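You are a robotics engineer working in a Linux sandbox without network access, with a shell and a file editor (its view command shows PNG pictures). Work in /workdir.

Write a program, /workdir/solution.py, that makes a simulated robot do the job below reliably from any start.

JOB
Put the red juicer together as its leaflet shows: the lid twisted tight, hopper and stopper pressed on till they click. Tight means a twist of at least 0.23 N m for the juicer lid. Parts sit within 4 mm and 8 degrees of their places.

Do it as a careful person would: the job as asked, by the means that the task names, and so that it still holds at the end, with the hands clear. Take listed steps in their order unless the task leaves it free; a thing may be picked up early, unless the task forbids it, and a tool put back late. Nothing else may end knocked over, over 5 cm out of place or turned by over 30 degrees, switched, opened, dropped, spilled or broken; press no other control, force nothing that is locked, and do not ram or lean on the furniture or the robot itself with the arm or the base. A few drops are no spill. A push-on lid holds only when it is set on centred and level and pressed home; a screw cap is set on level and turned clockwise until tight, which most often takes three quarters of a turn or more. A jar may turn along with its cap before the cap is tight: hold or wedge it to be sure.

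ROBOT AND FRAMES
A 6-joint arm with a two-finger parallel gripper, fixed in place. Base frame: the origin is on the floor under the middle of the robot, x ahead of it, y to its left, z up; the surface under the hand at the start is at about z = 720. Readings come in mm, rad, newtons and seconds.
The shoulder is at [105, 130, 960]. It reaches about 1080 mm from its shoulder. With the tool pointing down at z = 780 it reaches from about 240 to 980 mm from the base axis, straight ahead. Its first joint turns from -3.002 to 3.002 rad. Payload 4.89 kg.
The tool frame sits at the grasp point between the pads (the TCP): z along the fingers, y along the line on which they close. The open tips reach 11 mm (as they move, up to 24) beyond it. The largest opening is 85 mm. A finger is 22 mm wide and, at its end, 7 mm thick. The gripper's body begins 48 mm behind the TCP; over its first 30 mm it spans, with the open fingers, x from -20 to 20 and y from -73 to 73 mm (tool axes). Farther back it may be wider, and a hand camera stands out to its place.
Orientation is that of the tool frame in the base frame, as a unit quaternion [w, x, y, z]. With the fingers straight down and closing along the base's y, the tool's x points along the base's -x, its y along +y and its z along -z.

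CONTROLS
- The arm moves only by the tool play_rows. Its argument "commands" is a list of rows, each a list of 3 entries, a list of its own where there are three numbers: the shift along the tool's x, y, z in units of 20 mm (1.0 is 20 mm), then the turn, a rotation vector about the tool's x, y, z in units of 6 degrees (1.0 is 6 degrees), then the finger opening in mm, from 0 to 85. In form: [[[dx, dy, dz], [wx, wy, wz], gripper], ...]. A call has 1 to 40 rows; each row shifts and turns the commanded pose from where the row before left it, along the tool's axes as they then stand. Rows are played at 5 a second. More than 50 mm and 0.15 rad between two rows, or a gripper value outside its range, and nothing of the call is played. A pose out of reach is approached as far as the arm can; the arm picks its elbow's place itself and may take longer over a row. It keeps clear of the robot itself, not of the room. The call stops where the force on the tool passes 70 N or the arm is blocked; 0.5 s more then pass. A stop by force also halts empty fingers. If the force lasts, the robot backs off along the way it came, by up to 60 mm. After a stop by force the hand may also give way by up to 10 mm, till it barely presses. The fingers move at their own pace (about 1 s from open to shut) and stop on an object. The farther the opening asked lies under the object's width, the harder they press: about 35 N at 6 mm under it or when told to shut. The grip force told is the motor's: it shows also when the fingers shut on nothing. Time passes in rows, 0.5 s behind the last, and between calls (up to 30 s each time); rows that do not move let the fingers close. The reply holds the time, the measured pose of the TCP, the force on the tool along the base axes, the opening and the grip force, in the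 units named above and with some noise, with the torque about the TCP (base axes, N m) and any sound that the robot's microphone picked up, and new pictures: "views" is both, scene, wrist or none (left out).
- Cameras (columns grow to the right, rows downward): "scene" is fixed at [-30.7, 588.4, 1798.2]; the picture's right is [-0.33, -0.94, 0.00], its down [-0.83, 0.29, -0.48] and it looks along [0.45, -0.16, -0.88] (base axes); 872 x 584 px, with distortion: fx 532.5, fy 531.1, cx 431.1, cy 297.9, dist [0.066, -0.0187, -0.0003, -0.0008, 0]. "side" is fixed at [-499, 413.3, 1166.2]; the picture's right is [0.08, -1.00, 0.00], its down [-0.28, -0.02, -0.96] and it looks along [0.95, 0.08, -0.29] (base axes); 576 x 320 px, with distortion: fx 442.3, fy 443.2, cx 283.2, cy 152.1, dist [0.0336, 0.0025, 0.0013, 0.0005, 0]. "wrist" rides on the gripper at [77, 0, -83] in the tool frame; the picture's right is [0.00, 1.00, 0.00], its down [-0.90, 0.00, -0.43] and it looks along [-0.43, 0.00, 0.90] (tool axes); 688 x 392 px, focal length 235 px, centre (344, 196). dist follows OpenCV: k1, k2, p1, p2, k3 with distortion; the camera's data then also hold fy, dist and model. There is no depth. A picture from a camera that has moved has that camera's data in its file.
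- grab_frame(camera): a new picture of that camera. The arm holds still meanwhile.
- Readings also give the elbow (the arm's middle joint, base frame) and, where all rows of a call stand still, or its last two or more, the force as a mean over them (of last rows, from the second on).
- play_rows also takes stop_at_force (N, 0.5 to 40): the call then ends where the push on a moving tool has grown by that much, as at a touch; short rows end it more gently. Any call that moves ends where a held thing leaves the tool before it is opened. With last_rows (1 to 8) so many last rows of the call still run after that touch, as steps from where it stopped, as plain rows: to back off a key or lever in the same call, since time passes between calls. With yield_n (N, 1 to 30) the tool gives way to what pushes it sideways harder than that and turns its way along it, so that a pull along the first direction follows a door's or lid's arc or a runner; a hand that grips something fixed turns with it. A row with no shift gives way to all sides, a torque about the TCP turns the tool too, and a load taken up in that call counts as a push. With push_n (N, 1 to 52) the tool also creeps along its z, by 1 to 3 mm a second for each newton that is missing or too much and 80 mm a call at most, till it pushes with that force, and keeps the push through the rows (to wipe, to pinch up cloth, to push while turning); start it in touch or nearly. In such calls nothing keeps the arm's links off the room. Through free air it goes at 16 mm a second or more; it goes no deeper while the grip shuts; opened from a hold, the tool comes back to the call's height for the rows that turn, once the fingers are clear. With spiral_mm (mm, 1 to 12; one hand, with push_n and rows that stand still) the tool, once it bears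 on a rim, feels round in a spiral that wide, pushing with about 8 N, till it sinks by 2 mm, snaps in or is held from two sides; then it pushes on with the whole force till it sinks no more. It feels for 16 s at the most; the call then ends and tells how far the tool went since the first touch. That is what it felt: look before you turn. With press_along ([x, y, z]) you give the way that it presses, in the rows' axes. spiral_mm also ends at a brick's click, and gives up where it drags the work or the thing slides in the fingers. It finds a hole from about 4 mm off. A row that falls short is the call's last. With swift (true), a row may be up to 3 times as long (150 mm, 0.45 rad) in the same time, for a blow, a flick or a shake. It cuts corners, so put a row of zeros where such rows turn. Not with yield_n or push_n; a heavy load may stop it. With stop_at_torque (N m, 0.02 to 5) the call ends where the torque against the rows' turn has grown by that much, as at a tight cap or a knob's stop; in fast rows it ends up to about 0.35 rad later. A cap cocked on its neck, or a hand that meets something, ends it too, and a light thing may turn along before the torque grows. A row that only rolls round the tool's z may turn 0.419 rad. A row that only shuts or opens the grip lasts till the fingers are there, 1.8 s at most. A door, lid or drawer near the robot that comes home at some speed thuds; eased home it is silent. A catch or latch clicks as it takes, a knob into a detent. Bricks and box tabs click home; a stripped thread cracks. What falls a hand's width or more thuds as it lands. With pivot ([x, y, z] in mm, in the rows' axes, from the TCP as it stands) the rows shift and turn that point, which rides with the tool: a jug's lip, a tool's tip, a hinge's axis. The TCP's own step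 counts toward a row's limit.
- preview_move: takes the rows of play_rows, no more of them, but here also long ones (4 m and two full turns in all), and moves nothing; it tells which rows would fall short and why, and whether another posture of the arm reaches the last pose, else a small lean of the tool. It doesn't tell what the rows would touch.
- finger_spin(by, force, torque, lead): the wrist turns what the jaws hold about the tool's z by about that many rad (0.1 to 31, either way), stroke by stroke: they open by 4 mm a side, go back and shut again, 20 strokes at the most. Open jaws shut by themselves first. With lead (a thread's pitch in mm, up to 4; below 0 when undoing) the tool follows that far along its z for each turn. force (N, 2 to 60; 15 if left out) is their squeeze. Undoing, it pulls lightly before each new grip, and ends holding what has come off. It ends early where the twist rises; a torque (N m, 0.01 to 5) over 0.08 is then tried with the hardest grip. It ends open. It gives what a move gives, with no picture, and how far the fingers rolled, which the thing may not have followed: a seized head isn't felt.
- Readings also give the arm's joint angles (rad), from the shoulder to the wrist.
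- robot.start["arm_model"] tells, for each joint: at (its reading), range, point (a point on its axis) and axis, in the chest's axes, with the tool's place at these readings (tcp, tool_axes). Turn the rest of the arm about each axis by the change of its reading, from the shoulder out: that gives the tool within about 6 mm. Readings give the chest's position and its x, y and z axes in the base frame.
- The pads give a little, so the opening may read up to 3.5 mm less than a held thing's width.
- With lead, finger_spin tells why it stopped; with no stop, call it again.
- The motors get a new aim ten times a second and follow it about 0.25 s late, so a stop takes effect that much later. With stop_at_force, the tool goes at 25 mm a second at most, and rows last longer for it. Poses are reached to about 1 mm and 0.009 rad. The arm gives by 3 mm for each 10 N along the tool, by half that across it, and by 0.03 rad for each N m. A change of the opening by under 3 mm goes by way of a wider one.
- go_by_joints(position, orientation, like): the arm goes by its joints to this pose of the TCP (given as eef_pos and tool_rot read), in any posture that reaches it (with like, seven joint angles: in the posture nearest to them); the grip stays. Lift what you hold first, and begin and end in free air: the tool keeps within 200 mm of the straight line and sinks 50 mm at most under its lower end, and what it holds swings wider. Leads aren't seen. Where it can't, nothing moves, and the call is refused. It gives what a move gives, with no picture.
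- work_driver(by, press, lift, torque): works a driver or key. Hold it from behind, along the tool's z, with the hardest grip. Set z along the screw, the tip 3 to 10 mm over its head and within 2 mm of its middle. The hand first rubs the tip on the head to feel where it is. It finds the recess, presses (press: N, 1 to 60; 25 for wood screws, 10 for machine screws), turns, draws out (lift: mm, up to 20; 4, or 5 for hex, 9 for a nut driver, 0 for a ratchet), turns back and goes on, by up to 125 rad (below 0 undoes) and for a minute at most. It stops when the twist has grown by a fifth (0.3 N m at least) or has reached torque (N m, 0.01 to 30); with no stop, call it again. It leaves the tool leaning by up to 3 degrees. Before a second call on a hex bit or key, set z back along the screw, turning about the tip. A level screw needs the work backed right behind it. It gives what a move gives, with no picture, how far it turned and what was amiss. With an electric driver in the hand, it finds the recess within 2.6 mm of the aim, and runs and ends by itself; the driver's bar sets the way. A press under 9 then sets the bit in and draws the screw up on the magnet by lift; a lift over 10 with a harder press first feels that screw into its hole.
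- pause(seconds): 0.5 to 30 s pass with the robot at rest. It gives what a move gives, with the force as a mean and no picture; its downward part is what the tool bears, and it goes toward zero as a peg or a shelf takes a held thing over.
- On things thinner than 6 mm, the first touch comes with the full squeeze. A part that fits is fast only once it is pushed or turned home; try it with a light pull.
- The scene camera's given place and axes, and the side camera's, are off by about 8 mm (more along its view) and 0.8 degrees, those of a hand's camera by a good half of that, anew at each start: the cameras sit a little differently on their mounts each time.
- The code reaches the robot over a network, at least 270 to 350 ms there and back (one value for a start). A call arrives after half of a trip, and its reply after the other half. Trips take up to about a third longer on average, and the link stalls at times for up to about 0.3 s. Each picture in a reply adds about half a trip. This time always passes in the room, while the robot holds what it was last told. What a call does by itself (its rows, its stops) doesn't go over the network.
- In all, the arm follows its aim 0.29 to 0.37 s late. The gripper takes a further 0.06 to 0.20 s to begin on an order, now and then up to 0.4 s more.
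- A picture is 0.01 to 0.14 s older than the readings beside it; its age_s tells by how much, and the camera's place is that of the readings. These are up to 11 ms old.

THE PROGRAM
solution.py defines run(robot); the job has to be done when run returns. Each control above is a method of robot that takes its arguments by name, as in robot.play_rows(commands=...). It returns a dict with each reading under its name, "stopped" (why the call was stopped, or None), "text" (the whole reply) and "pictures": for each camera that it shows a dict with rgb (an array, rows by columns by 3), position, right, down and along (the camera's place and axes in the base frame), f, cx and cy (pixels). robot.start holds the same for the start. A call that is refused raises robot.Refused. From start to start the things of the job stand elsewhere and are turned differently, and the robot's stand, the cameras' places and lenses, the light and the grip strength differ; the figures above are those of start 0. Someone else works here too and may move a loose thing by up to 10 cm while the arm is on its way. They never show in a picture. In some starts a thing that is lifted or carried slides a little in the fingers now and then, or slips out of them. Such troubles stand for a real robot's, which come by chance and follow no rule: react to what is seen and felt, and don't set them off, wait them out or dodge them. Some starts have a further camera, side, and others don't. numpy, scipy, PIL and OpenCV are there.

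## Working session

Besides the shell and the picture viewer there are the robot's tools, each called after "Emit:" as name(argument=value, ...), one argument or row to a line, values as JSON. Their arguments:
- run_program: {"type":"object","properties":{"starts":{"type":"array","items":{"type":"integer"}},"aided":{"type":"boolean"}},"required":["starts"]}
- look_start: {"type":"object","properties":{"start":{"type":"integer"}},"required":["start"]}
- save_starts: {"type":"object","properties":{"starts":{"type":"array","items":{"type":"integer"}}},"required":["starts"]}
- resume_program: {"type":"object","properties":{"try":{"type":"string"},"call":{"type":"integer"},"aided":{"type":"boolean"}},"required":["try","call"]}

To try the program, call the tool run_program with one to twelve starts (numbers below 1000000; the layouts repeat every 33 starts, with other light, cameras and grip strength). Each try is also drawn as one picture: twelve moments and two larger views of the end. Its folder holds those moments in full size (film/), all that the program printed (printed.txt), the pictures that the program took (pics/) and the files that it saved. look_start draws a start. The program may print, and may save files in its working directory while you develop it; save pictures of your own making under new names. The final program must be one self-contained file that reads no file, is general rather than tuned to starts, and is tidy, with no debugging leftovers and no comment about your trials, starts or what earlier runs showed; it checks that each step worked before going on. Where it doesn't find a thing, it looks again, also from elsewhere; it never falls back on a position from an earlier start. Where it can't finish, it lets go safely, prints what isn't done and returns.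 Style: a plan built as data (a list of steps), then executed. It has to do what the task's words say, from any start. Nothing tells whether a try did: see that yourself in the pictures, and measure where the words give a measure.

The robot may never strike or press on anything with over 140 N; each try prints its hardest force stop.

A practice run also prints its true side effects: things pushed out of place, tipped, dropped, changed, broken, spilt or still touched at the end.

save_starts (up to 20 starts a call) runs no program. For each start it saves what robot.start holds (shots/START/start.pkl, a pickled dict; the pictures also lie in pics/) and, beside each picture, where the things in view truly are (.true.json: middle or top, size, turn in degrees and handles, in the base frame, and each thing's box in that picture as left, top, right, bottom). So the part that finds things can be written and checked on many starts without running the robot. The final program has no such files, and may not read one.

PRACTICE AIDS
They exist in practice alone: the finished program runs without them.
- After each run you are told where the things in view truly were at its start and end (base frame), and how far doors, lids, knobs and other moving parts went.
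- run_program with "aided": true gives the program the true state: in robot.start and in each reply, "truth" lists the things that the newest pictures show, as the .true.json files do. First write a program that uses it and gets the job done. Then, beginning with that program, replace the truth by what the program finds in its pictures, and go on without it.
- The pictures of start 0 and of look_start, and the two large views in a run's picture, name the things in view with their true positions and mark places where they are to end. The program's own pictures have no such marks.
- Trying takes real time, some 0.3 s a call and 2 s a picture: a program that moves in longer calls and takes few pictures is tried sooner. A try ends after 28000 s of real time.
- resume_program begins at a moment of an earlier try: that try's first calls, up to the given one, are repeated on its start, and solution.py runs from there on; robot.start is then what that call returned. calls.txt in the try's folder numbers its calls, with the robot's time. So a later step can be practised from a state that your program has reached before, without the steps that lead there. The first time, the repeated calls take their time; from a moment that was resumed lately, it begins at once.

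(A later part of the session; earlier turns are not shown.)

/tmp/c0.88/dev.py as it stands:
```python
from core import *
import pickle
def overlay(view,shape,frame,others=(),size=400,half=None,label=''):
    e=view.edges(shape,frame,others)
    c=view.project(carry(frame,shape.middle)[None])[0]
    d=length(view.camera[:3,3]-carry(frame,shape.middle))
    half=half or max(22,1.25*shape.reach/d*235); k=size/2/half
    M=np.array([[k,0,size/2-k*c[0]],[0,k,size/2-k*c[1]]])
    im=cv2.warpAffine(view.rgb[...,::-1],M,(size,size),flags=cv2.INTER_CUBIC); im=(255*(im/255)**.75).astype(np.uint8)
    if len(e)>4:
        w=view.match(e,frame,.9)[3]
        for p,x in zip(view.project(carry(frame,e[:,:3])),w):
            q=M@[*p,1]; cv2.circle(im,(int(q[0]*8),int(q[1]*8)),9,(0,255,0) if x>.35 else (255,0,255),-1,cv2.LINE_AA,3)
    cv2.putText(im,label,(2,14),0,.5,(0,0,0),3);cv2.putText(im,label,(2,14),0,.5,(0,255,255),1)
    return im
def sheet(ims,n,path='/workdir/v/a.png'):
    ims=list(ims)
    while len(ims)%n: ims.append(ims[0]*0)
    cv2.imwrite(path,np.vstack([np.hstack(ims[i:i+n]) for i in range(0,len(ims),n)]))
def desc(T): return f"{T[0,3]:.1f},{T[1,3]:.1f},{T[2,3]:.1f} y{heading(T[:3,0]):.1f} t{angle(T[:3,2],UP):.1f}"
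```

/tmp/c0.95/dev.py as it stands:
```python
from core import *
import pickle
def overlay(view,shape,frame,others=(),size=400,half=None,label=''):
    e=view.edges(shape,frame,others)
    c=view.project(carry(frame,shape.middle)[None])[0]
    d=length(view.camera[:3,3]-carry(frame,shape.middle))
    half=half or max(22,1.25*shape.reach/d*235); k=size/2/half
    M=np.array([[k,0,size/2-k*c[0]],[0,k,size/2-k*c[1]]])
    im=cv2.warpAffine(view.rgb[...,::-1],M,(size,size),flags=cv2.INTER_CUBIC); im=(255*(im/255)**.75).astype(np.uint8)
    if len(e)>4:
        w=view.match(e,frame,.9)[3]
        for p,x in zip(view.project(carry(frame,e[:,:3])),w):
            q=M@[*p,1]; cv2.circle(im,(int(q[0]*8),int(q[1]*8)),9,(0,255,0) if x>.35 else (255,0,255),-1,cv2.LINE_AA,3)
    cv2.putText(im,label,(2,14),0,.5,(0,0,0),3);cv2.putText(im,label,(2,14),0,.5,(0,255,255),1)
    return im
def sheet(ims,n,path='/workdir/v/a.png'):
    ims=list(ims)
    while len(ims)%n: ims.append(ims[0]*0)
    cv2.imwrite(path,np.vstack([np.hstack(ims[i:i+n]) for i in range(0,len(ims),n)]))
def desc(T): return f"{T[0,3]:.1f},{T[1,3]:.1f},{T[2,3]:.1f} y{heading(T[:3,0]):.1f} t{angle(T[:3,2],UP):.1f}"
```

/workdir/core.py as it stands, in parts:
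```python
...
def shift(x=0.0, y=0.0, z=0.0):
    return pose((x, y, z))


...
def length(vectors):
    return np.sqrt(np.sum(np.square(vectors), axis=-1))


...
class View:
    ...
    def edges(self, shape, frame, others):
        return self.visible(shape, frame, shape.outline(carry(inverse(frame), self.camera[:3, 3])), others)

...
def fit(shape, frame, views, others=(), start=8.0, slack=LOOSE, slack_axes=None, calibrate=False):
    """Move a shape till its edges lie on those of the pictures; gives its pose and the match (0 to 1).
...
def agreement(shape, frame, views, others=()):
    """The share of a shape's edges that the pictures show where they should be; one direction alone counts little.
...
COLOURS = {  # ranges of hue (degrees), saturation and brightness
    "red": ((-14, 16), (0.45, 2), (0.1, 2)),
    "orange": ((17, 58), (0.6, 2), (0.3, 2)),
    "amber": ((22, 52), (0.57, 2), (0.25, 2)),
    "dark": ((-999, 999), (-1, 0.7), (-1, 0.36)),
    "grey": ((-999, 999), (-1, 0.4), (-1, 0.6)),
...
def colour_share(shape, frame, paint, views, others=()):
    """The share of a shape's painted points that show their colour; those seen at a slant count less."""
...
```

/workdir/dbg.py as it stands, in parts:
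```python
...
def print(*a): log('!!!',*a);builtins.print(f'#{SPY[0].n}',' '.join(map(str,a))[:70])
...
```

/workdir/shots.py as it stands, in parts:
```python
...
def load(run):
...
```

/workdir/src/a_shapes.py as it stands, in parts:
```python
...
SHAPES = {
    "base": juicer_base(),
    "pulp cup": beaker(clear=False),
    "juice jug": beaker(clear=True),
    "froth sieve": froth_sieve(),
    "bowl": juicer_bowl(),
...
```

```bash
cd /workdir && grep -n -A45 "===== wiper frame" runs/021_start100/log.txt | head -120; cat shots.py; cat dbg.py
```

```text
187:===== wiper frame
188-  #110 play14P  [85.1,803.2,838.3]F[0.7,-0.2,0.2] w85.1
189-  #111 play15P  [94.3,809.5,838.1]F[0.3,0.7,1.0] w85.1
190-measure wiper frame 92.0,803.6,726.8 y-28 t0.0 0.56
191-pick wiper frame w6 pitch0 roll4
192-  #112 play20P  [42.5,815.2,843.7]F[-0.3,0.1,1.7] w23.3
193-measure wiper frame 91.9,803.6,726.6 y-28 t0.0 0.55
194-  #113 play1 stop6 [41.0,814.6,805.9]F[0.5,0.3,-0.3] w23.3
195-  #114 play2P stop6 [42.6,814.4,796.4]F[0.0,0.4,-0.6] w23.3
196-  #115 play4  [42.6,814.6,796.4]F[0.7,-0.1,0.2] w4.9
197-  #116 play3P  [42.7,814.3,831.1]F[0.1,-0.1,-0.7] w4.9
198-inhand [-1.2,-0.5,-0.0]r[0.0,0.0,0.0] at 91.1,802.9,761.2 y-28 t0.4 0.49
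199-  #117 play25P  [160.7,760.6,916.6]F[1.3,-1.0,0.5]T[0.02,0.14,-0.02] w0.0 stopped in row 8: the held thing left the tool
200-!!! the arm was stopped on its way (stopped in row 8: the held thing left the tool; the commanded pose is now the measured one)
201-  #118 play1 stop12 [158.4,760.6,962.1]F[-0.1,0.3,-0.5] w0.0
202-  #119 play5P  [180.7,695.3,924.5]F[-1.1,0.4,0.3] w84.7
203-  #120 play15P  [162.5,783.9,923.8]F[1.0,-0.3,0.6] w84.7
204-search_round wiper frame [208. 746. 728.] 310 True 96.4,797.8,726.1 y0 t0.4
205-  #121 play6P  [92.3,804.0,839.9]F[0.6,0.9,0.3] w84.7
206-  #122 play15P  [89.2,793.5,839.6]F[0.5,-0.4,-1.0] w84.7
207-measure wiper frame 96.2,797.4,726.5 y0 t0.0 0.57
208-  #123 play2P  [89.2,793.5,839.5]F[-0.6,-0.1,0.6] w84.7
209-  #124 play15P  [91.3,804.2,840.3]F[0.6,0.7,0.0] w84.7
210-measure wiper frame 96.2,797.4,726.6 y0 t0.0 0.56
211:===== wiper frame
212-  #125 play2P  [91.3,804.2,840.4]F[-0.2,0.2,0.7] w84.7
213-  #126 play15P  [88.7,793.2,840.2]F[0.6,0.4,0.4] w84.7
214-measure wiper frame 96.1,797.4,726.7 y0 t0.0 0.55
215-pick wiper frame w6 pitch0 roll-1
216-  #127 play3P  [143.8,784.5,845.6]F[-0.2,-0.1,-0.9] w24.2
217-measure wiper frame 96.1,797.4,726.7 y0 t0.0 0.57
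218-  #128 play1 stop6 [144.9,784.5,805.0]F[-0.9,0.2,0.8] w24.2
219-  #129 play2P stop6 [145.9,784.2,796.4]F[-0.1,0.0,0.7] w24.2
220-  #130 play4  [145.8,784.2,796.5]F[0.0,-0.1,0.1] w5.1
221-  #131 play3P  [145.8,785.1,831.3]F[-1.0,0.2,0.0] w5.1
222-inhand [0.1,0.4,-0.5]r[-0.1,0.2,-0.0] at 96.8,798.6,760.8 y0 t0.2 0.5
223-  #132 play25P  [559.0,536.1,1017.6]F[0.1,0.4,-1.2] w5.1
224-inhand [0.9,0.3,-0.1]r[-0.1,-0.3,-0.0] at 534.5,579.5,947.3 y-45 t0.5 0.53
225-lower 535.9,579.2,866.7 y-45 t0.0 drop 20.0
226-  #133 play2 stop6 [560.7,534.8,1004.1]F[0.3,-0.3,-0.1] w5.1
227-  #134 play2 stop6 [560.7,534.8,1002.6]F[-0.8,0.1,-0.7] w5.1
228-  #135 play2P stop5 [559.7,535.5,955.0]F[-0.1,-1.0,1.1] w5.1
229-inhand [0.8,0.2,-0.4]r[-0.3,-0.3,-0.0] at 535.4,579.6,884.7 y-45 t0.4 0.51
230-lowered [-0.6,-0.1,18.0]r[-0.1,-0.3,-0.2]
231-  #136 play3  [559.6,535.5,955.0]F[0.6,-0.2,0.3] w15.7
232-  #137 play1 stop12 [559.5,535.4,1000.3]F[-0.9,0.1,0.0] w15.7
233-  #138 play4P  [537.1,591.4,979.5]F[0.0,0.3,1.1] w85.4
234-  #139 play15P  [545.7,586.4,979.4]F[-0.6,-0.2,0.3] w85.4
235-measure wiper frame 535.9,579.2,866.7 y-45 t0.0 0.32
236-search_round wiper frame [536. 579. 893.] 180 False 535.9,579.2,866.7 y-45 t0.0
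237-  #140 play5P  [579.4,544.4,1088.9]F[0.8,0.2,0.2] w85.4
238-  #141 play15P  [489.1,547.1,1088.8]F[0.0,0.1,0.1] w85.4
239-search_round wiper frame [536. 579. 893.] 310 False None
240-  #142 play15P  [516.3,630.6,1076.0]F[-0.4,0.4,0.3] w85.4
241-  #143 play7P  [556.9,629.0,1076.5]F[0.1,0.0,-0.3] w85.4
242-search_aloft wiper frame [536. 579. 893.] False None
243-  #144 play18P  [93.7,736.5,958.0]F[0.1,0.2,-0.3] w85.4
244-  #145 play8P  [289.5,540.8,957.6]F[0.0,0.5,-0.5] w85.4
245-  #146 play8P  [486.9,351.0,958.3]F[0.4,0.5,-0.2] w85.4
246-  #147 play8P  [687.6,162.7,958.9]F[0.0,-0.6,0.3] w85.4
247-  #148 play8P  [881.6,360.2,957.2]F[0.3,-0.1,0.5] w85.4
248-  #149 play40  [741.8,525.4,957.2]F[-1.0,-0.9,-1.4] w85.4
249-  #150 play1P  [742.0,525.4,957.6]F[0.0,0.4,0.0] w85.4
250-  #151 play40  [479.6,769.1,1093.1]F[0.5,-0.2,0.2] w85.4
251-  #152 play8P  [482.7,792.5,971.2]F[0.1,0.8,-0.3] w85.4
252-  #153 play8P  [283.0,937.9,957.8]F[-0.1,-0.4,-0.7] w85.4
253-  #154 play9P  [515.7,787.6,1005.6]F[0.0,-0.3,0.7] w85.4
254-  #155 play28P  [511.1,789.7,1005.1]F[-0.2,-0.6,-0.1] w85.4
255-search_round wiper frame [531. 813. 774.] 200 False None
256-  #156 play33P  [231.4,970.6,860.2]F[-0.4,-0.7,0.2] w85.4
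--
297:===== wiper frame
298-  #188 play9P  [92.3,735.2,957.3]F[0.3,0.7,0.4] w85.4
299-  #189 play8P  [289.6,540.4,957.1]F[0.0,-0.6,-0.7] w85.4
300-  #190 play8P  [486.1,350.3,958.4]F[-0.1,0.0,-0.6] w85.4
301-  #191 play8P  [685.7,161.8,957.2]F[0.3,-0.9,1.3] w85.4
302-  #192 play8P  [881.5,359.5,956.7]F[-0.2,-0.8,-0.5] w85.4
303-  #193 play40  [741.7,524.4,957.1]F[0.5,0.4,0.2] w85.4
304-  #194 play1P  [741.2,524.6,957.2]F[-0.1,0.0,0.6] w85.4
305-  #195 play40  [479.1,767.7,1091.9]F[-0.4,0.1,0.4] w85.4
306-  #196 play8P  [482.0,791.0,971.1]F[0.5,0.9,0.5] w85.4
307-  #197 play8P  [281.0,938.1,956.9]F[0.2,0.2,-0.1] w85.4
308-  #198 play7P  [280.9,944.0,935.8]F[-0.4,-0.5,-0.1] w85.4
309-  #199 play28P  [314.3,957.4,874.5]F[-0.6,0.3,0.7] w85.4
310-search_round wiper frame [ 327. 1007.  791.] 200 False None
311-  #200 play12P  [524.5,782.9,1005.4]F[0.4,-0.5,-0.1] w85.4
312-  #201 play25P  [497.1,803.2,1005.0]F[-0.3,-0.7,0.3] w85.4
313-search_round wiper frame [531. 812. 774.] 200 False None
314-  #202 play12P  [268.5,937.0,857.4]F[0.3,0.5,-0.7] w85.4
315-  #203 play32P  [284.9,927.1,858.3]F[0.0,0.5,0.3] w85.4
316-search_round wiper frame [283. 967. 749.] 200 False None
317-survey (320, 4, 2) wiper frame None
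318-  #204 play19P  [590.1,568.4,1076.8]F[0.7,-0.2,-0.6] w85.4
319-  #205 play15P  [514.5,529.3,1075.4]F[0.3,0.1,-0.1] w85.4
320-search_aloft wiper frame [536. 579. 728.] False None
321-  #206 play18P  [115.6,773.3,959.6]F[0.2,0.6,-0.3] w85.4
322-  #207 play6P  [237.3,658.5,958.6]F[0.3,0.4,1.0] w85.4
323-  #208 play12P  [342.3,496.5,958.7]F[0.7,0.1,-0.4] w85.4
324-  #209 play12P  [470.0,369.9,957.1]F[0.6,-0.3,0.3] w85.4
325-  #210 play10P  [614.6,284.7,957.1]F[-0.4,0.2,-0.9] w85.4
326-  #211 play6P  [738.4,157.4,955.8]F[0.0,0.5,-0.2] w85.4
327-  #212 play4P  [813.1,250.8,956.9]F[0.3,-0.3,0.3] w85.4
328-  #213 play6P  [713.6,384.4,956.6]F[0.2,-0.8,0.2] w85.4
329-  #214 play9P  [583.0,490.1,1059.2]F[-0.1,0.1,-0.5] w85.4
330-  #215 play10P  [462.3,613.7,1059.4]F[0.2,0.6,-0.8] w85.4
331-  #216 play13P  [329.4,733.0,958.9]F[-0.4,0.9,-0.7] w85.4
332-  #217 play26P  [199.8,833.4,959.2]F[-0.2,-0.4,0.4] w85.4
333-  #218 play5P  [296.9,933.8,959.3]F[-0.7,-1.1,-0.5] w85.4
334-  #219 play6P  [415.0,813.4,958.5]F[-0.2,0.5,0.0] w85.4
335-  #220 play9P  [508.7,711.5,1057.8]F[-0.2,0.1,-0.3] w85.4
336-  #221 play40  [730.6,532.4,998.2]F[-0.2,-0.7,-0.3] w85.4
337-  #222 play3P  [736.4,536.8,976.3]F[-0.3,0.4,-0.5] w85.4
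338-  #223 play8P  [802.2,446.5,957.3]F[0.2,-0.1,-0.6] w85.4
339-  #224 play6P  [919.4,324.9,957.0]F[0.7,0.2,-0.2] w85.4
340-  #225 play33P  [354.2,936.0,918.8]F[0.3,-0.4,-0.4] w85.4
341-  #226 play20P  [316.1,961.4,859.2]F[-0.3,0.4,-0.2] w85.4
342-search_round wiper frame [ 332. 1010.  772.] 200 False None
--
352:===== wiper frame
353-  #232 play13P  [116.3,774.4,958.3]F[0.2,0.7,0.6] w85.4
"""shots.py run 'name[:tag],...' size cols [from to]"""
from dev import *
import sys
def load(run):
    S,ALL,mount,places=pickle.load(open(f'/workdir/runs/{run}/shots.pkl','rb'))
    if not ALL:
        f=open(f'/workdir/runs/{run}/views.pkl','rb')
        while True:
            try: n,x=pickle.load(f);ALL[n]=x
            except EOFError: break
    def view(n):
        png,tool,op=ALL[n];A=tool[:3,:3]@LENS_AXES
        v=View(dict(rgb=cv2.imdecode(png,1),right=A[:,0],down=A[:,1],along=A[:,2],f=FOCAL(run),cx=344,cy=196),tool[:3,3],op,mount);v.n=n
        return v
    return S,ALL,view,mount,places
def FOCAL(run):
    import glob,json
    return json.load(open(sorted(glob.glob(f'/workdir/runs/{run}/pics/*wrist.json'))[0]))['f']
if __name__=='__main__':
    S,ALL,view,mount,places=load(sys.argv[1]);ims=[]
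    lo,hi=map(int,sys.argv[5:7]) if len(sys.argv)>5 else (0,9999)
    for tag,n,name,F,others in S:
        if lo<=n<=hi and any(k=='all' or k==name or k==f'{name}:{tag}' for k in sys.argv[2].split(',')):
            ims.append(overlay(view(n),SHAPES[name],F,[(SHAPES[k],p) for k,p in others],size=int(sys.argv[3]),label=f'{name} {tag}{n}'))
    sheet(ims,int(sys.argv[4]))
import pickle,time,os,traceback,builtins
LOG=open('log.txt','w');SHOTS=[];VIEWS={};SPY=[None]
def log(*a): builtins.print(*a,file=LOG,flush=True)
def print(*a): log('!!!',*a);builtins.print(f'#{SPY[0].n}',' '.join(map(str,a))[:70])
def desc(T): return 'None' if T is None else f"{T[0,3]:.1f},{T[1,3]:.1f},{T[2,3]:.1f} y{heading(T[:3,0]):.0f} t{angle(T[:3,2],UP):.1f}"
def rel(A,B):
    D=inverse(A)@B;return f"{np.round(D[:3,3],1).tolist()} r{np.round(Rotation.from_matrix(D[:3,:3]).as_rotvec(degrees=True),1).tolist()}".replace(' ','')
class Spy:
    def __init__(s,robot): s.r=robot;s.Refused=robot.Refused;s.start=robot.start;s.n=0
    def __getattr__(s,k):
        def f(**a):
            r=getattr(s.r,k)(**a);s.n+=1
            extra=[l.split('; the comm')[0].replace('the force on the tool changed by as much as was asked','FORCE') for l in r['text'].split('\n') if l.split(':')[0] not in ('t','eef_pos','tool_rot','wrist_force','torque','gripper_width','grasp_force','joint angles','elbow','chest position','chest axes',"joints allow a turn about the tool's z of",'mean force') and 'pics/' not in l and l.strip()]
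            o=' '.join(f'{x[:4]}{y}' for x,y in a.items() if x not in('commands','views','press_along'))
            log(f"  #{s.n} {k[:4]}{len(a.get('commands',[]))}{'P' if r['pictures'] else ''} {o} "+f"{r.get('eef_pos')}F{r.get('wrist_force')}{'T'+str(r['torque']) if length(np.array(r['torque']))>.12 else ''}".replace(' ','')+f" w{r.get('gripper_width')}",*extra)
            if 'leant' in r['text'] or 'blocked' in r['text'].split('stopped')[-1]: builtins.print(f'#{s.n} LEANT/BLOCKED')
            if length(np.array(r['wrist_force']))>22: builtins.print(f'#{s.n} FORCE',r['wrist_force'])
            return r
        return f
def shot(tag,views,name,frame,room):
    for v in views:
        if id(v) not in VIEWS: VIEWS[id(v)]=(v,)
        SHOTS.append((f'{tag}#{v.n}',v.n,name,frame.copy(),[(k,p.copy()) for k,p in room.places.items() if k!=name]))
def wrap(cls,name,after=None,before=None):
    old=getattr(cls,name)
    def f(self,*a,**k):
        if before: before(self,*a,**k)
        r=old(self,*a,**k)
        if after: after(self,r,*a,**k)
        return r
    setattr(cls,name,f)
ALL={};VF=open('views.pkl','wb');import resource
def _v(s,r,*a,**k):
    s.n=SPY[0].n;pickle.dump((s.n,(cv2.imencode('.png',s.rgb)[1],s.tool,s.opening)),VF);VF.flush()
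wrap(View,'__init__',_v)
def shot(tag,views,name,frame,room):
    for v in views: SHOTS.append((tag,v.n,name,frame.copy(),[(k,p.copy()) for k,p in room.places.items() if k!=name]))
def _m(s,r,name,views,start=6,twins=1): name in s.room.places and log('measure',name,desc(s.room.places[name]),round(r,2));shot('m',views[-2 if len(views)==2 else -1:],name,s.room.places[name],s.room)
wrap(Eyes,'measure',_m)
wrap(Eyes,'calibrate',lambda s,r,f,v:log('calibrate',r,desc(f),desc(s.room.places.get('base')),rel(pose(LENS,LENS_AXES),s.arm.mount)))
wrap(Eyes,'survey',lambda s,r,names,*a:log('survey',a,'; '.join(f'{n} {desc(s.room.places.get(n))}' for n in names)))
wrap(Eyes,'search_round',lambda s,r,name,p,d,v=None,hint=None,least=0:log('search_round',name,np.round(p),d,r,desc(s.room.places.get(name))))
wrap(Eyes,'search_aloft',lambda s,r,name,p,v=():log('search_aloft',name,np.round(p),name in s.room.places,desc(s.room.places.get(name))))
def _r(s,r): log('inhand',rel(inverse(s.on_part),s.held),'at',desc(s.arm.tool@s.held),round(agreement(SHAPES[s.name],s.arm.tool@s.held,[s.arm.view],s.eyes.known()),2));shot('hand',[s.arm.view],s.name,s.arm.tool@s.held,s.room)
wrap(Hand,'remeasure',_r)
def _p(s,name,grip,on_part,views): s.on_part=on_part;log('pick',name,f'w{grip.width} pitch{angle(on_part[:3,2],-UP):.0f} roll{s.arm.kinematics.roll(s.room.places[name]@on_part):.0f}')
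wrap(Hand,'pick',None,_p)
wrap(Hand,'expect',None,lambda s,name,v:shot('exp',[v],name,s.room.places[name],s.room))
wrap(Hand,'lower',lambda s,r,seat:log('lowered',rel(seat.frame,s.arm.tool@s.held)),lambda s,seat:log('lower',desc(seat.frame),'drop',seat.drop))
wrap(Fitter,'carry_out',None,lambda s,st:log('=====',st.part))
wrap(Fitter,'set_aside',None,lambda s,n,v:print('aside',n))
wrap(Fitter,'aim_at_spout',lambda s,r:log('spout',desc(s.room.places['bowl']),heading(s.room.places['bowl'][:3,0])))
def _s(s,r,st):
    S=SHAPES[st.part];e=inverse(s.seat(st).frame)@s.room.places[st.part];o=carry(e,S.middle)-S.middle
    if length(o)<40: log('SITS',st.part,r,np.round(o,1),'tilt',round(float(angle(e[:3,2],UP)),1),'yaw',round(heading(e[:3,0]),1),'click',s.arm.clicked)
wrap(Fitter,'sits',_s)
FIT=[None]
wrap(Fitter,'__init__',lambda s,r,robot:FIT.__setitem__(0,s))
_run=run
def run(robot):
    SPY[0]=Spy(robot)
    try: _run(SPY[0])
    except BaseException: log(traceback.format_exc());builtins.print('CRASH',traceback.format_exc()[-300:])
    log('MEM',resource.getrusage(0).ru_maxrss//1024,'CPU',round(time.process_time()))
    pickle.dump((SHOTS,ALL,FIT[0].arm.mount,FIT[0].room.places),open('shots.pkl','wb'))
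```

```bash
cd /workdir && cat > t45.py <<'E'
import shots
from dev import *
S,ALL,view,mount,places=shots.load('021_start100')
ims=[]
for tag,n,name,F,others in S:
    if name=='wiper frame' and n in(138,139,384,385,110,111):
        v=view(n);o=[(SHAPES[k],p) for k,p in others]
        print(n,agreement(SHAPES[name],F,[v],o),colour_share(SHAPES[name],F,SHAPES[name].paint,[v],o),len(v.edges(SHAPES[name],F,o)))
        ims.append(overlay(v,SHAPES[name],F,o,size=480,label=f'{n}'))
sheet(ims,3)
E
python3 t45.py; grep -n -B2 -A22 'wiper' src/a_shapes.py | head -80; cat dev.py
```

```text
110 0.540697697732296 0.712740786350173 394
111 0.563981917988854 0.7962170539130831 395
138 0.3626845727517847 0.24165658616176686 418
139 0.3020190099771961 0.23966028023801852 395
384 0.5060439743244115 0.3056862702354064 394
385 0.5593443260136687 0.15247445145374694 394
273-    "hub seal": round_shape(post(18.7, 0, 10, 11.5), [(18.7, 9.6), (11.5, 9.6), (18.7, 0.4), (11.5, 0.4)], (),
274-                            "orange", [(15, 10), (15, 0), (18.8, 5)], twin="x"),
275:    "wiper frame": Shape([Solid(post(53.5, 43, 53, 48.3)), Solid(post(53.5, 0, 9, 48.3))],
276-                         rings([(53.5, 53), (48.3, 52), (48.3, 43), (53.5, 43), (48.3, 9), (53.5, 9),
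277-                                (48.3, 0), (52.5, 0)]), (),
278-                         ("grey", rings([(51, 53), (51, 0), (48.2, 48), (48.2, 4)], step=9)), twin="x"),
279-    "strainer": round_shape([(32, 0), (34.5, 0), (42, 56), (53.7, 56), (53.7, 75), (44.2, 75), (41.3, 72), (41, 56)],
280-                            [(53.6, 75), (44.2, 75), (41.3, 72), (53.7, 56), (34.5, 0), (32, 1)],
281-                            [(53.7, 57, 53.7, 74), (34.8, 2, 42, 54)], "dark", [(41.1, 64), (53.8, 65)]),
282-    "auger": round_shape([(0, 0), (28.5, 0), (28.5, 46.5), (13, 50), (13, 66.5), (11.5, 68), (0, 68)],
283-                         [(28.7, 46.7), (12, 67.5), (13, 50), (28.7, 1.5)], [(13, 51, 13, 66)],
284-                         "amber", [(6, 68), (13.1, 58), (21, 48.5), (28.6, 24), (18, 0)]),
285-    "lid": round_shape([(61, 0), (64, 0), (64, 35), (23, 35), (23, 85), (19, 85), (19, 32), (61, 32)],
286-                       [(63.7, 34.4), (22.8, 85), (19.1, 85), (19, 34), (64, 0), (64, 5)],
287-                       [(23, 37, 23, 83), (64, 6, 64, 33)], "clear", [(42, 35)]),
288-    "hopper": round_shape([(23.5, 0), (27, 0), (27, 19), (51, 44), (47, 44), (22, 19), (19.2, 19), (19.2, 14),
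289-                           (23.5, 14)], [(50.8, 44), (46.9, 44), (19.2, 18.7), (27, 0)],
290-                          [(27, 1, 27, 18), (28, 20, 50, 43)], "dark", [(35, 32), (27.1, 9)]),
291-    "pusher": round_shape([(0, 0), (18, 0), (18, 52), (22.5, 52), (22.5, 55), (13, 56), (13, 86), (11.3, 88), (0, 88)],
292-                          [(22.7, 53.6), (11.4, 87.8), (17.8, 0.7), (18, 52)], [(18, 3, 18, 50), (13, 58, 13, 85)],
293-                          "white", [(6, 88), (18.1, 25), (13.1, 72)]),
294-    "packing ring": round_shape(post(16, 0, 11, 6), [(15.8, 11), (6, 11), (16, 0)], (), "white", [(11, 11)]),
295-    "stopper": round_shape([(0, 0), (5.3, 0), (5.3, 9), (9.3, 9), (9.3, 22), (8.4, 23), (0, 23)],
296-                           [(8.9, 22.7), (9.1, 9.2), (5, 0.3)], [(9.3, 10, 9.3, 22), (5.3, 1, 5.3, 8)],
297-                           "red", [(4, 23), (9.4, 16), (5.4, 3)]),
from core import *
import pickle
def overlay(view,shape,frame,others=(),size=400,half=None,label=''):
    e=view.edges(shape,frame,others)
    c=view.project(carry(frame,shape.middle)[None])[0]
    d=length(view.camera[:3,3]-carry(frame,shape.middle))
    half=half or max(22,1.25*shape.reach/d*235); k=size/2/half
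    M=np.array([[k,0,size/2-k*c[0]],[0,k,size/2-k*c[1]]])
    im=cv2.warpAffine(view.rgb[...,::-1],M,(size,size),flags=cv2.INTER_CUBIC); im=(255*(im/255)**.75).astype(np.uint8)
    if len(e)>4:
        w=view.match(e,frame,.9)[3]
        for p,x in zip(view.project(carry(frame,e[:,:3])),w):
            q=M@[*p,1]; cv2.circle(im,(int(q[0]*8),int(q[1]*8)),9,(0,255,0) if x>.35 else (255,0,255),-1,cv2.LINE_AA,3)
    cv2.putText(im,label,(2,14),0,.5,(0,0,0),3);cv2.putText(im,label,(2,14),0,.5,(0,255,255),1)
    return im
def sheet(ims,n,path='/workdir/v/a.png'):
    ims=list(ims)
    while len(ims)%n: ims.append(ims[0]*0)
    cv2.imwrite(path,np.vstack([np.hstack(ims[i:i+n]) for i in range(0,len(ims),n)]))
def desc(T): return f"{T[0,3]:.1f},{T[1,3]:.1f},{T[2,3]:.1f} y{heading(T[:3,0]):.1f} t{angle(T[:3,2],UP):.1f}"
```

View /workdir/v/a.png

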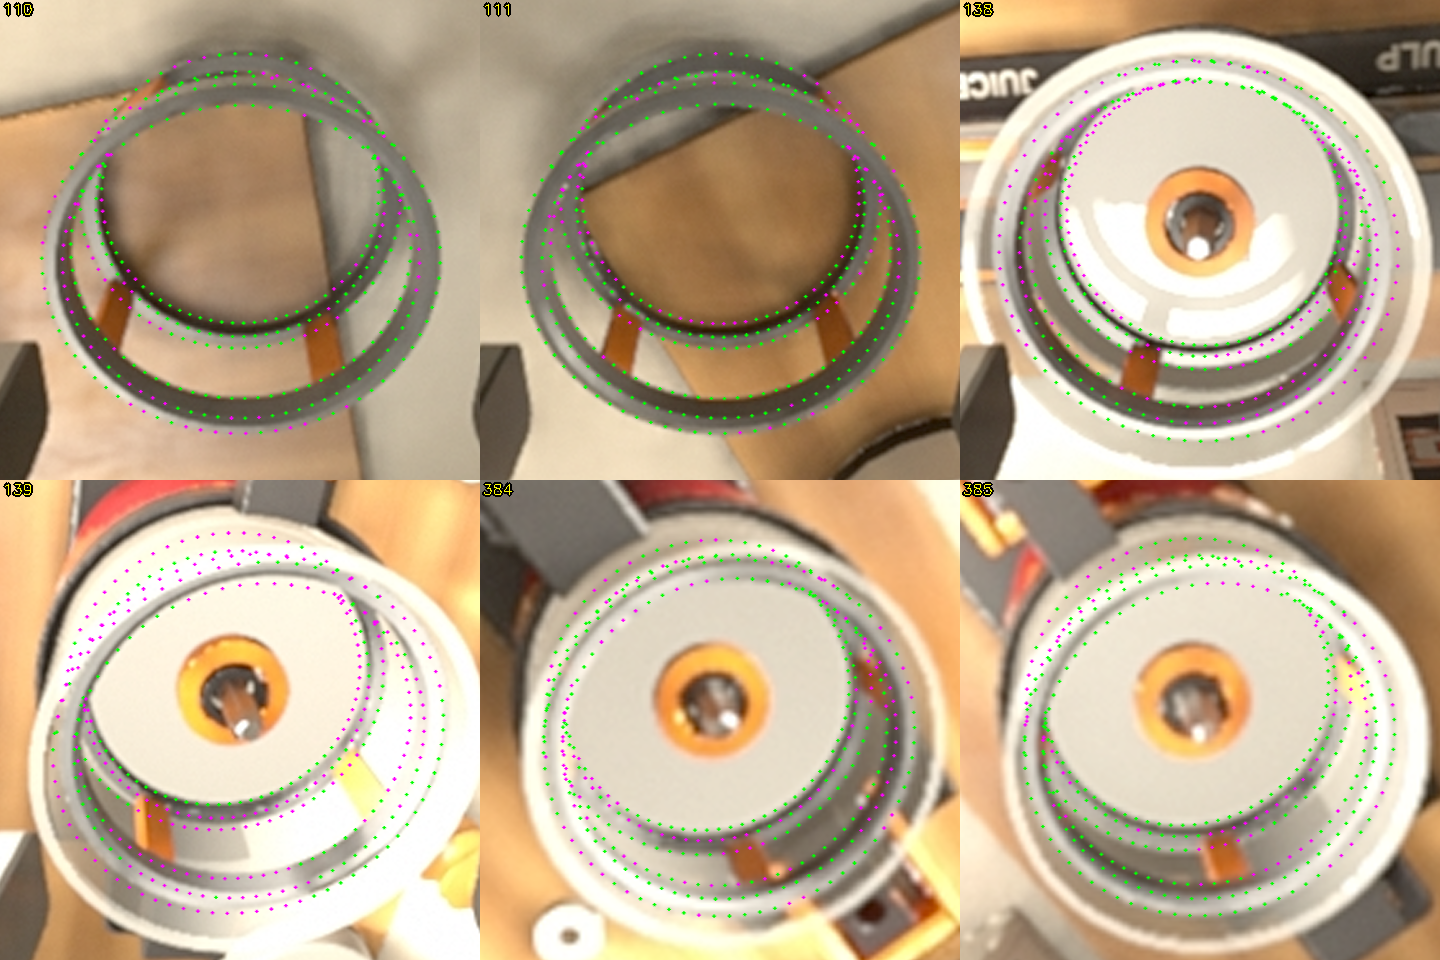

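```bash
cd /workdir && cat > t46.py <<'E'
import shots,glob,os,sys,core
from dev import *
name='wiper frame';sh=SHAPES[name]
P=[];N=[]
for run in sorted(os.listdir('runs')):
    if not os.path.exists(f'runs/{run}/shots.pkl') or run[:3]<'018': continue
    try: S,ALL,view,mount,places=shots.load(run)
    except Exception as e: continue
    def two(nm,cond):
        r=[(n,F,o) for tag,n,k,F,o in S if k==nm and tag=='m' and cond(F,dict(o))]
        return r[:2]
    out=run
    for lab,nm in(('pos',name),('neg','hub seal')):
        r=two(nm,lambda F,o:'bowl' in o and o['bowl'][2,3]>850 and length((F-o['bowl'])[:2,3])<6 and F[2,3]>850)
        if len(r)<2: continue
        vs=[view(n) for n,_,_ in r];o=dict(r[0][2]);o.pop(name,None)
        if lab=='neg':o['hub seal']=r[0][1]
        seat=o['bowl']@shift(z=4.5);oo=[(SHAPES[k],p) for k,p in o.items()]
        F,a=fit(sh,seat,vs,oo,6)
        cs=[]
        for lim in(.6,.7,.8,.9):
            core.COLOURS['grey']=((-999,999),(-1,.4),(-1,lim))
            cs.append(colour_share(sh,F,sh.paint,vs,oo))
        out+=f' | {lab} a{a:.2f} dz{F[2,3]-seat[2,3]:+.0f} '+' '.join(f'{c:.2f}' for c in cs)
    print(out,flush=True)
E
python3 t46.py
```

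```text
018_start67 | pos a0.64 dz+0 0.82 0.96 0.98 0.98 | neg a0.19 dz+6 0.49 0.66 0.84 0.93
018_start83 | pos a0.64 dz-0 0.82 0.96 0.99 0.99 | neg a0.20 dz+8 0.45 0.62 0.77 0.93
018_start85 | pos a0.63 dz+0 0.81 0.89 0.93 0.94 | neg a0.17 dz+8 0.62 0.83 0.92 0.97
018_start87 | pos a0.61 dz+0 0.74 0.97 1.00 1.00 | neg a0.20 dz+8 0.45 0.66 0.86 0.96
018_start88 | pos a0.52 dz-0 0.92 0.96 0.99 1.00 | neg a0.21 dz+11 0.55 0.67 0.81 0.93
018_start89 | pos a0.59 dz-1 0.91 0.95 0.98 0.99 | neg a0.20 dz+8 0.48 0.65 0.83 0.95
018_start90 | pos a0.58 dz-0 0.91 0.96 1.00 1.00 | neg a0.20 dz+9 0.50 0.67 0.82 0.94
018_start91 | pos a0.64 dz-0 0.89 0.99 1.00 1.00 | neg a0.19 dz+9 0.59 0.80 0.90 0.94
018_start92 | pos a0.61 dz-0 0.91 0.99 1.00 1.00 | neg a0.17 dz+4 0.47 0.61 0.76 0.92
018_start94 | pos a0.66 dz+0 0.92 0.98 1.00 1.00 | neg a0.21 dz+9 0.57 0.77 0.92 0.98
018_start95 | pos a0.66 dz+0 0.77 0.90 0.97 0.98 | neg a0.18 dz+4 0.52 0.59 0.69 0.87
018_start96 | pos a0.62 dz-0 0.83 0.94 0.97 0.99 | neg a0.15 dz+3 0.57 0.73 0.85 0.91
019_start100
019_start101 | pos a0.63 dz-0 0.98 1.00 1.00 1.00 | neg a0.17 dz+1 0.87 0.94 0.97 1.00
019_start102 | pos a0.59 dz-1 0.91 0.96 0.98 0.98 | neg a0.19 dz+8 0.59 0.72 0.84 0.98
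019_start103 | pos a0.67 dz-0 0.89 0.96 0.99 1.00 | neg a0.20 dz+10 0.36 0.55 0.69 0.84
019_start104 | pos a0.64 dz-0 0.92 1.00 1.00 1.00 | neg a0.15 dz+4 0.72 0.93 0.94 0.96
019_start105 | pos a0.59 dz-1 0.84 0.95 0.98 1.00 | neg a0.20 dz+11 0.55 0.74 0.84 0.89
019_start106 | pos a0.63 dz+0 0.83 0.95 0.99 1.00 | neg a0.20 dz+8 0.48 0.56 0.67 0.81
019_start107 | pos a0.63 dz-0 0.76 0.92 0.96 0.96 | neg a0.14 dz+4 0.51 0.62 0.71 0.86
019_start108 | pos a0.63 dz-0 0.98 1.00 1.00 1.00 | neg a0.22 dz+10 0.48 0.65 0.81 0.93
019_start96 | pos a0.60 dz-0 0.79 0.94 0.97 0.99 | neg a0.20 dz+7 0.56 0.73 0.85 0.92
019_start97 | pos a0.61 dz-1 0.92 0.95 0.96 0.97 | neg a0.20 dz+9 0.54 0.69 0.83 0.97
019_start99 | pos a0.59 dz-0 0.74 0.93 0.96 0.98 | neg a0.19 dz+4 0.46 0.55 0.70 0.87
020_start109 | pos a0.62 dz+0 0.80 0.90 0.98 1.00 | neg a0.19 dz+8 0.56 0.78 0.92 0.97
020_start110 | pos a0.66 dz-0 0.94 0.95 0.97 0.98 | neg a0.20 dz+8 0.47 0.66 0.86 0.94
020_start111 | pos a0.64 dz-0 0.88 0.94 0.98 1.00 | neg a0.20 dz+9 0.48 0.76 0.87 0.90
020_start112 | pos a0.60 dz-0 0.96 1.00 1.00 1.00 | neg a0.20 dz+12 0.66 0.88 0.97 1.00
020_start113 | pos a0.62 dz-1 0.60 0.81 0.93 0.99 | neg a0.21 dz+8 0.43 0.64 0.81 0.95
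020_start114 | pos a0.57 dz-1 0.95 0.98 1.00 1.00 | neg a0.18 dz+10 0.67 0.86 0.95 0.97
020_start115 | pos a0.65 dz-0 0.92 0.97 0.99 1.00 | neg a0.21 dz+9 0.51 0.72 0.87 0.94
020_start116 | pos a0.63 dz-0 0.92 0.95 0.97 0.99 | neg a0.20 dz+7 0.48 0.65 0.76 0.89
020_start117 | pos a0.60 dz-0 0.78 0.95 0.97 0.99 | neg a0.19 dz+9 0.63 0.77 0.88 0.92
020_start118 | pos a0.61 dz-0 0.85 0.97 0.99 1.00 | neg a0.13 dz+3 0.41 0.61 0.78 0.91
020_start119 | pos a0.61 dz+0 0.43 0.75 0.96 0.99 | neg a0.20 dz+9 0.27 0.49 0.62 0.82
021_start100 | pos a0.63 dz-0 0.17 0.24 0.52 0.79 | neg a0.19 dz+10 0.14 0.22 0.37 0.52
021_start109 | pos a0.64 dz-0 0.92 0.98 1.00 1.00 | neg a0.19 dz+7 0.57 0.74 0.88 0.99
021_start112 | pos a0.60 dz-0 0.97 1.00 1.00 1.00 | neg a0.20 dz+12 0.66 0.87 0.97 1.00
021_start120 | pos a0.63 dz-0 0.92 1.00 1.00 1.00 | neg a0.19 dz+5 0.54 0.70 0.89 0.99
021_start121 | pos a0.69 dz+0 0.96 1.00 1.00 1.00 | neg a0.19 dz+8 0.65 0.87 0.95 1.00
021_start122 | pos a0.63 dz+0 0.74 0.88 0.95 0.97 | neg a0.21 dz+8 0.39 0.49 0.68 0.81
021_start123 | pos a0.63 dz-0 0.89 0.92 0.94 0.97 | neg a0.20 dz+8 0.29 0.49 0.66 0.80
021_start124 | pos a0.66 dz+0 0.75 0.93 0.99 1.00 | neg a0.16 dz+3 0.30 0.66 0.89 0.93
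021_start125 | pos a0.59 dz-0 0.64 0.87 0.95 0.97 | neg a0.20 dz+10 0.49 0.58 0.70 0.85
021_start126 | pos a0.60 dz+0 0.85 0.88 0.92 0.93 | neg a0.21 dz+9 0.31 0.39 0.52 0.63
021_start127 | pos a0.66 dz-0 0.94 0.97 0.99 0.99 | neg a0.21 dz+7 0.47 0.68 0.91 0.98
021_start128 | pos a0.62 dz-0 0.78 0.94 0.99 1.00 | neg a0.22 dz+12 0.52 0.70 0.87 0.97
```

```bash
cd /workdir && cat t24.py; cat t44.py; cat t39.py; cat ed.py
```

```text
"""regression of search_round on logged cases"""
import shots,sys,re,glob,time
from dev import *
cases=[]
for path in sorted(glob.glob('runs/01[2-9]_*/log.txt')):
    run=path.split('/')[1];pics=[];L=open(path).read().split('\n');seen=set()
    for l in L:
        m=re.match(r'  #(\d+) play\d+P',l)
        if m: pics.append(int(m[1]))
        m=re.match(r'search_round (.*) \[(.*)\] (\d+) (True|False) (.*)',l)
        if m:
            p=np.array(m[2].split(),float);t=float(m[5].split(' t')[1]) if m[4]=='True' else -1
            special=run=='016_start67' and m[1]=='stopper' and abs(p[0]-601)<4 and len(seen)<8
            if (t>25 and (m[1],round(t/20)) not in seen) or special:
                seen.add((m[1],round(t/20)) if not special else len(seen));cases.append((run,m[1],p,int(m[3]),pics[-2:],m[5]))
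k=int(sys.argv[1]);last=None
for run,name,p,d,ns,old in cases[k::2]:
    if run!=last: S,ALL,view,mount,places=shots.load(run);last=run
    if not S: continue
    prev=[x for x in S if x[1]<=ns[-1]] or S[:1];x=prev[-1];others=[(SHAPES[k],q) for k,q in x[4]+[(x[2],x[3])] if k!=name]
    vs=[view(n) for n in ns];t=time.time()
    f,s=search(SHAPES[name],Sweep(vs,shift(*p[:2],724),(.85*d,.85*d),.3*SHAPES[name].reach),apart,others,5)
    print(run,name,d,ns,'|',old,'|',f is not None and desc(f),round(s,2),f'{time.time()-t:.0f}s',flush=True)
"""survey offline"""
import shots,sys,re,time,resource
from dev import *
class P: pass
for run in sys.argv[1:]:
    S,ALL,view,mount,places=shots.load(run)
    L=open(f'runs/{run}/log.txt').read().split('\n');i=[k for k,l in enumerate(L) if l.startswith('calibrate True')][0]
    ns=[int(re.match(r'  #(\d+)',l)[1]) for l in L[i+1:i+12] if re.match(r'  #\d+ play\d+P',l)][:8]
    old={m[0]:m[1:] for m in re.findall(r'(?:\) |; )([a-z ]+) ([\d.-]+),([\d.-]+),',[l for l in L if l.startswith('survey')][0])}
    room=Room();b=places['base'];room.places={'base':b};room.bench=b if b[:2,1]@b[:2,3]>0 else b@turn('z',180)
    pil=P();pil.arm=None;pil.room=room;e=Eyes(pil);vs=[view(n) for n in ns];it=iter(vs);pil.look_at=lambda *a,**k:next(it)
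    def sr(name,p,d,hint=None):
        sh=SHAPES[name];ok=name in old and length(hint[:2,3]-np.array(old[name],float))<15
        print('   doubt',name,desc(hint),round(likeness(sh,hint,best_views(vs,sh,hint),e.known()),2),ok)
        if ok: room.places[name]=hint
        return ok
    e.search_round=sr;t=time.time()
    e.survey([n for n in SHAPES if n!='base'],*SURVEYS[0])
    print(run,f'{time.time()-t:.0f}s',resource.getrusage(0).ru_maxrss//1024,'MB',[(n,desc(room.places[n]) if n in room.places else None) for n in old if n not in room.places or length(room.places[n][:2,3]-np.array(old[n],float))>4],flush=True)
import shots,sys,glob
from dev import *
res={}
for path in sorted(glob.glob('runs/01[5-9]_*/shots.pkl')+glob.glob('runs/020_*/shots.pkl')):
    run=path.split('/')[1];S,ALL,view,mount,places=shots.load(run)
    M=[x for x in S if x[0]=='m']
    for a,b in zip(M,M[1:]):
        if a[2]!=b[2] or a[2] not in sys.argv[1] or not np.allclose(a[3],b[3]): continue
        _,_,name,F,others=a;vs=[view(a[1]),view(b[1])];sh=SHAPES[name];o=[(SHAPES[k],p) for k,p in others]
        if agreement(sh,F,vs,o)<.4: continue
        res.setdefault(name,[]).append((colour_share(sh,F,sh.paint,vs,o),run,a[1]))
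        if name in('pulp cup','juice jug'):
            s2=SHAPES['juice jug' if name=='pulp cup' else 'pulp cup']
            res.setdefault(name+' as other',[]).append((-colour_share(s2,F,s2.paint,vs,o),run,a[1]))
    b=places['base'];vs=[view(n) for n in sorted(ALL)[3:8]]
    res.setdefault('flip',[]).append((abs(colour_share(SHAPES['base'],b,('print',LABELS),vs)-colour_share(SHAPES['base'],b@turn('z',180),('print',LABELS),vs)),run,0))
for k,r in res.items():
    r.sort();print(k,len(r),np.percentile([x[0] for x in r],[0,3,10,50]).round(2),r[0][1:])
def sub(path,a,b):
    path='/workdir/src/'+path if path[1]=='_' else path
    s=open(path).read();assert s.count(a)==1,(path,a[:60],s.count(a));open(path,'w').write(s.replace(a,b))
def between(path,a,b,new):
    path='/workdir/src/'+path if path[1]=='_' else path
    s=open(path).read();assert s.count(a)==1,(path,a,s.count(a));i=s.index(a);j=s.index(b,i+1) if b else len(s);open(path,'w').write(s[:i]+new+s[j:])
```

```bash
cd /workdir && grep -h MEM runs/021_*/log.txt | tr '\n' ' '; echo; grep -B14 -A14 "does not sit in its place" runs/021_start109/log.txt | cut -c1-170; echo ------; grep -B8 -A3 '!!!' runs/021_start112/log.txt | cut -c1-170 | head -70
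```

```text
MEM 340 CPU 837 MEM 311 CPU 102 MEM 311 CPU 127 MEM 311 CPU 105 MEM 311 CPU 103 MEM 325 CPU 168 MEM 311 CPU 93 MEM 311 CPU 103 MEM 311 CPU 110 MEM 311 CPU 100 MEM 311 CPU 102 MEM 311 CPU 98 
  #124 play17P  [592.5,551.7,1036.3]F[0.1,-0.1,-0.6] w13.9
inhand [0.1,1.6,-0.3]r[0.3,-0.0,-0.3] at 606.2,507.0,947.1 y-45 t0.2 0.56
lower 606.9,507.4,868.3 y-44 t0.0 drop 0.0
  #125 play2 stop6 [592.8,551.8,1024.0]F[-0.4,0.3,-0.5] w13.9
  #126 play3P stop5 [595.0,553.1,959.9]F[-0.2,0.0,-0.4] w13.9 stopped in row 3: FORCE
inhand [3.4,5.1,0.4]r[3.5,-3.1,-0.3] at 614.1,508.6,871.4 y-44 t4.6 0.66
lowered [4.3,5.9,3.1]r[3.4,-3.1,0.1]
  #127 play3  [595.0,553.2,960.2]F[0.4,-0.3,0.9] w23.7
  #128 play1 stop12 [595.4,553.1,1005.8]F[0.5,-0.1,0.2] w23.7
  #129 play3P  [600.8,502.5,994.4]F[0.3,-0.2,0.0] w84.8
  #130 play15P  [612.9,502.5,994.2]F[0.1,0.7,-0.7] w84.8
measure strainer 613.9,508.9,871.4 y-45 t4.6 0.68
SITS strainer False [2.3 3.6 3. ] tilt 4.6 yaw -0.1 click False
SITS strainer False [2.  3.1 3. ] tilt 4.6 yaw 0.6 click False
!!! the strainer does not sit in its place
  #131 play1 stop12 [612.4,500.5,1040.7]F[-0.1,0.2,0.4] w84.8
===== strainer
  #132 play4P  [616.9,503.7,998.1]F[-0.3,-0.4,0.4] w84.8
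  #133 play15P  [604.2,503.4,997.4]F[-0.8,0.5,0.3] w84.8
measure strainer 613.6,509.0,871.3 y-45 t4.6 0.69
SITS strainer True [1.8 2.8 2.8] tilt 4.6 yaw 0.6 click False
SITS strainer True [1.8 2.8 2.8] tilt 4.6 yaw 0.6 click False
SITS strainer True [1.8 2.8 2.8] tilt 4.6 yaw 0.6 click False
===== auger
  #134 play14P  [473.7,294.4,824.4]F[0.8,0.5,0.1] w84.8
  #135 play15P  [474.3,299.1,825.5]F[0.1,-0.3,0.1] w84.8
measure auger 471.7,296.9,721.1 y-45 t0.0 0.62
pick auger w26 pitch0 roll6
  #136 play13P  [471.9,297.3,846.8]F[-0.4,0.2,-0.2] w44.4
------
  #105 play5P  [820.5,288.9,865.6]F[-0.5,-0.2,0.4] w31.6
measure strainer 808.1,334.4,728.5 y-45 t0.0 0.72
  #106 play1 stop6 [820.5,287.9,826.6]F[-0.7,0.2,-0.2] w31.6
  #107 play2P stop6 [820.7,288.8,816.6]F[0.4,0.1,-0.1] w31.6
  #108 play4  [820.7,288.8,816.8]F[-1.0,-0.2,-0.1] w13.3
  #109 play3P  [820.3,289.9,852.3]F[-1.1,0.7,-1.4] w13.3
inhand [0.9,1.6,0.5]r[0.6,0.0,-0.0] at 809.0,335.7,763.6 y-45 t0.1 0.77
  #110 play18P  [740.3,335.6,972.3]F[-0.2,0.2,-1.4] w0.0 stopped in row 9: the held thing left the tool
!!! the arm was stopped on its way (stopped in row 9: the held thing left the tool; the commanded pose is now the measured one)
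  #111 play1 stop12 [741.1,334.0,1017.6]F[0.3,1.0,-0.2] w0.0
  #112 play11P  [715.2,324.4,1056.6]F[0.8,0.2,1.0] w85.3
  #113 play32P  [771.0,422.9,1057.4]F[0.9,-0.8,-0.5] w85.3
--
  #118 play3P  [746.1,325.6,868.2]F[-0.3,0.7,-0.1] w85.3
  #119 play15P  [738.5,312.5,868.0]F[0.1,-0.9,-0.1] w85.3
measure strainer 771.0,293.8,763.8 y157 t72.7 0.45
pick strainer w13.5 pitch60 roll-114
  #120 play18P  [740.0,373.7,857.8]F[0.3,-0.5,0.4] w31.2
measure strainer 770.9,294.1,764.3 y157 t72.7 0.42
  #121 play1 stop6 [748.4,373.8,819.9]F[-0.3,0.2,0.3] w31.2
  #122 play2P stop6 [749.2,372.8,811.1]F[0.7,0.3,0.9] w31.2
!!! the strainer is no longer where it was
  #123 play1 stop12 [737.6,373.9,854.7]F[0.3,-0.5,-0.2] w31.2
===== strainer
  #124 play7P  [750.9,308.5,869.3]F[0.0,-0.1,-0.3] w85.2
  #125 play15P  [738.2,315.5,868.8]F[0.0,0.1,0.3] w85.2
measure strainer 767.4,291.0,763.8 y158 t73.7 0.4
search_round strainer [743. 317. 774.] 180 False 767.4,291.0,763.8 y158 t73.7
pick strainer w13.5 pitch60 roll-115
  #126 play22P  [757.3,399.5,828.7]F[-0.1,0.1,0.3] w32.1
measure strainer 767.3,291.1,763.8 y158 t73.5 0.41
  #127 play1 stop6 [755.0,394.7,817.8]F[-0.5,0.2,-0.5] w32.1 stopped in row 1: FORCE
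  #128 play2P  [755.0,394.7,817.9]F[0.3,-0.1,-0.6] w32.1
!!! the fingers met something on their way to the strainer
  #129 play1 stop12 [758.1,413.6,859.4]F[-0.1,-0.4,-0.3] w32.1
===== strainer
  #130 play9P  [745.0,308.3,866.6]F[-0.9,0.6,0.3] w85.2
--
  #188 play21P  [921.4,166.6,811.5]F[0.1,-0.1,0.3] w22.2
measure hopper 944.5,252.8,728.2 y-45 t0.0 0.68
  #189 play1 stop6 [929.2,194.7,784.9]F[-0.5,0.0,0.0] w22.2
  #190 play2P stop6 [930.7,201.5,776.0]F[-0.2,0.5,-0.4] w22.2
  #191 play4  [930.7,201.5,776.1]F[0.3,0.6,0.0] w4.8
  #192 play3P  [930.5,200.4,811.0]F[-0.7,-0.4,-0.1] w4.8
inhand [0.2,0.1,1.2]r[1.2,0.5,0.1] at 944.8,252.3,763.3 y-45 t1.3 0.6
  #193 play25P  [763.5,300.7,850.9]F[0.1,0.2,-0.3] w0.0 stopped in row 11: the held thing left the tool
!!! the arm was stopped on its way (stopped in row 11: the held thing left the tool; the commanded pose is now the measured one)
  #194 play1 stop12 [756.7,268.7,882.1]F[-0.4,-0.9,-0.3] w0.0
  #195 play10P  [752.0,352.8,997.0]F[-0.5,-0.3,0.9] w85.1
  #196 play22P  [834.5,332.3,996.8]F[0.6,0.0,0.1] w85.1
--
===== froth sieve
  #252 play33P  [668.8,383.7,935.3]F[0.1,-0.8,-0.3] w85.2
  #253 play12P  [677.4,402.5,899.2]F[0.8,0.3,0.2] w85.2
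measure froth sieve 653.3,391.5,814.3 y-46 t0.0 0.57
SITS froth sieve True [ 0.2  0.2 -0.6] tilt 0.0 yaw -0.3 click False
SITS froth sieve True [ 0.2  0.2 -0.6] tilt 0.0 yaw -0.3 click False
SITS froth sieve True [ 0.2  0.2 -0.6] tilt 0.0 yaw -0.3 click False
  #254 play37  [450.8,-1.0,1108.3]F[0.0,-0.4,0.2] w85.2
!!! The juicer is put together.
MEM 311 CPU 127
```

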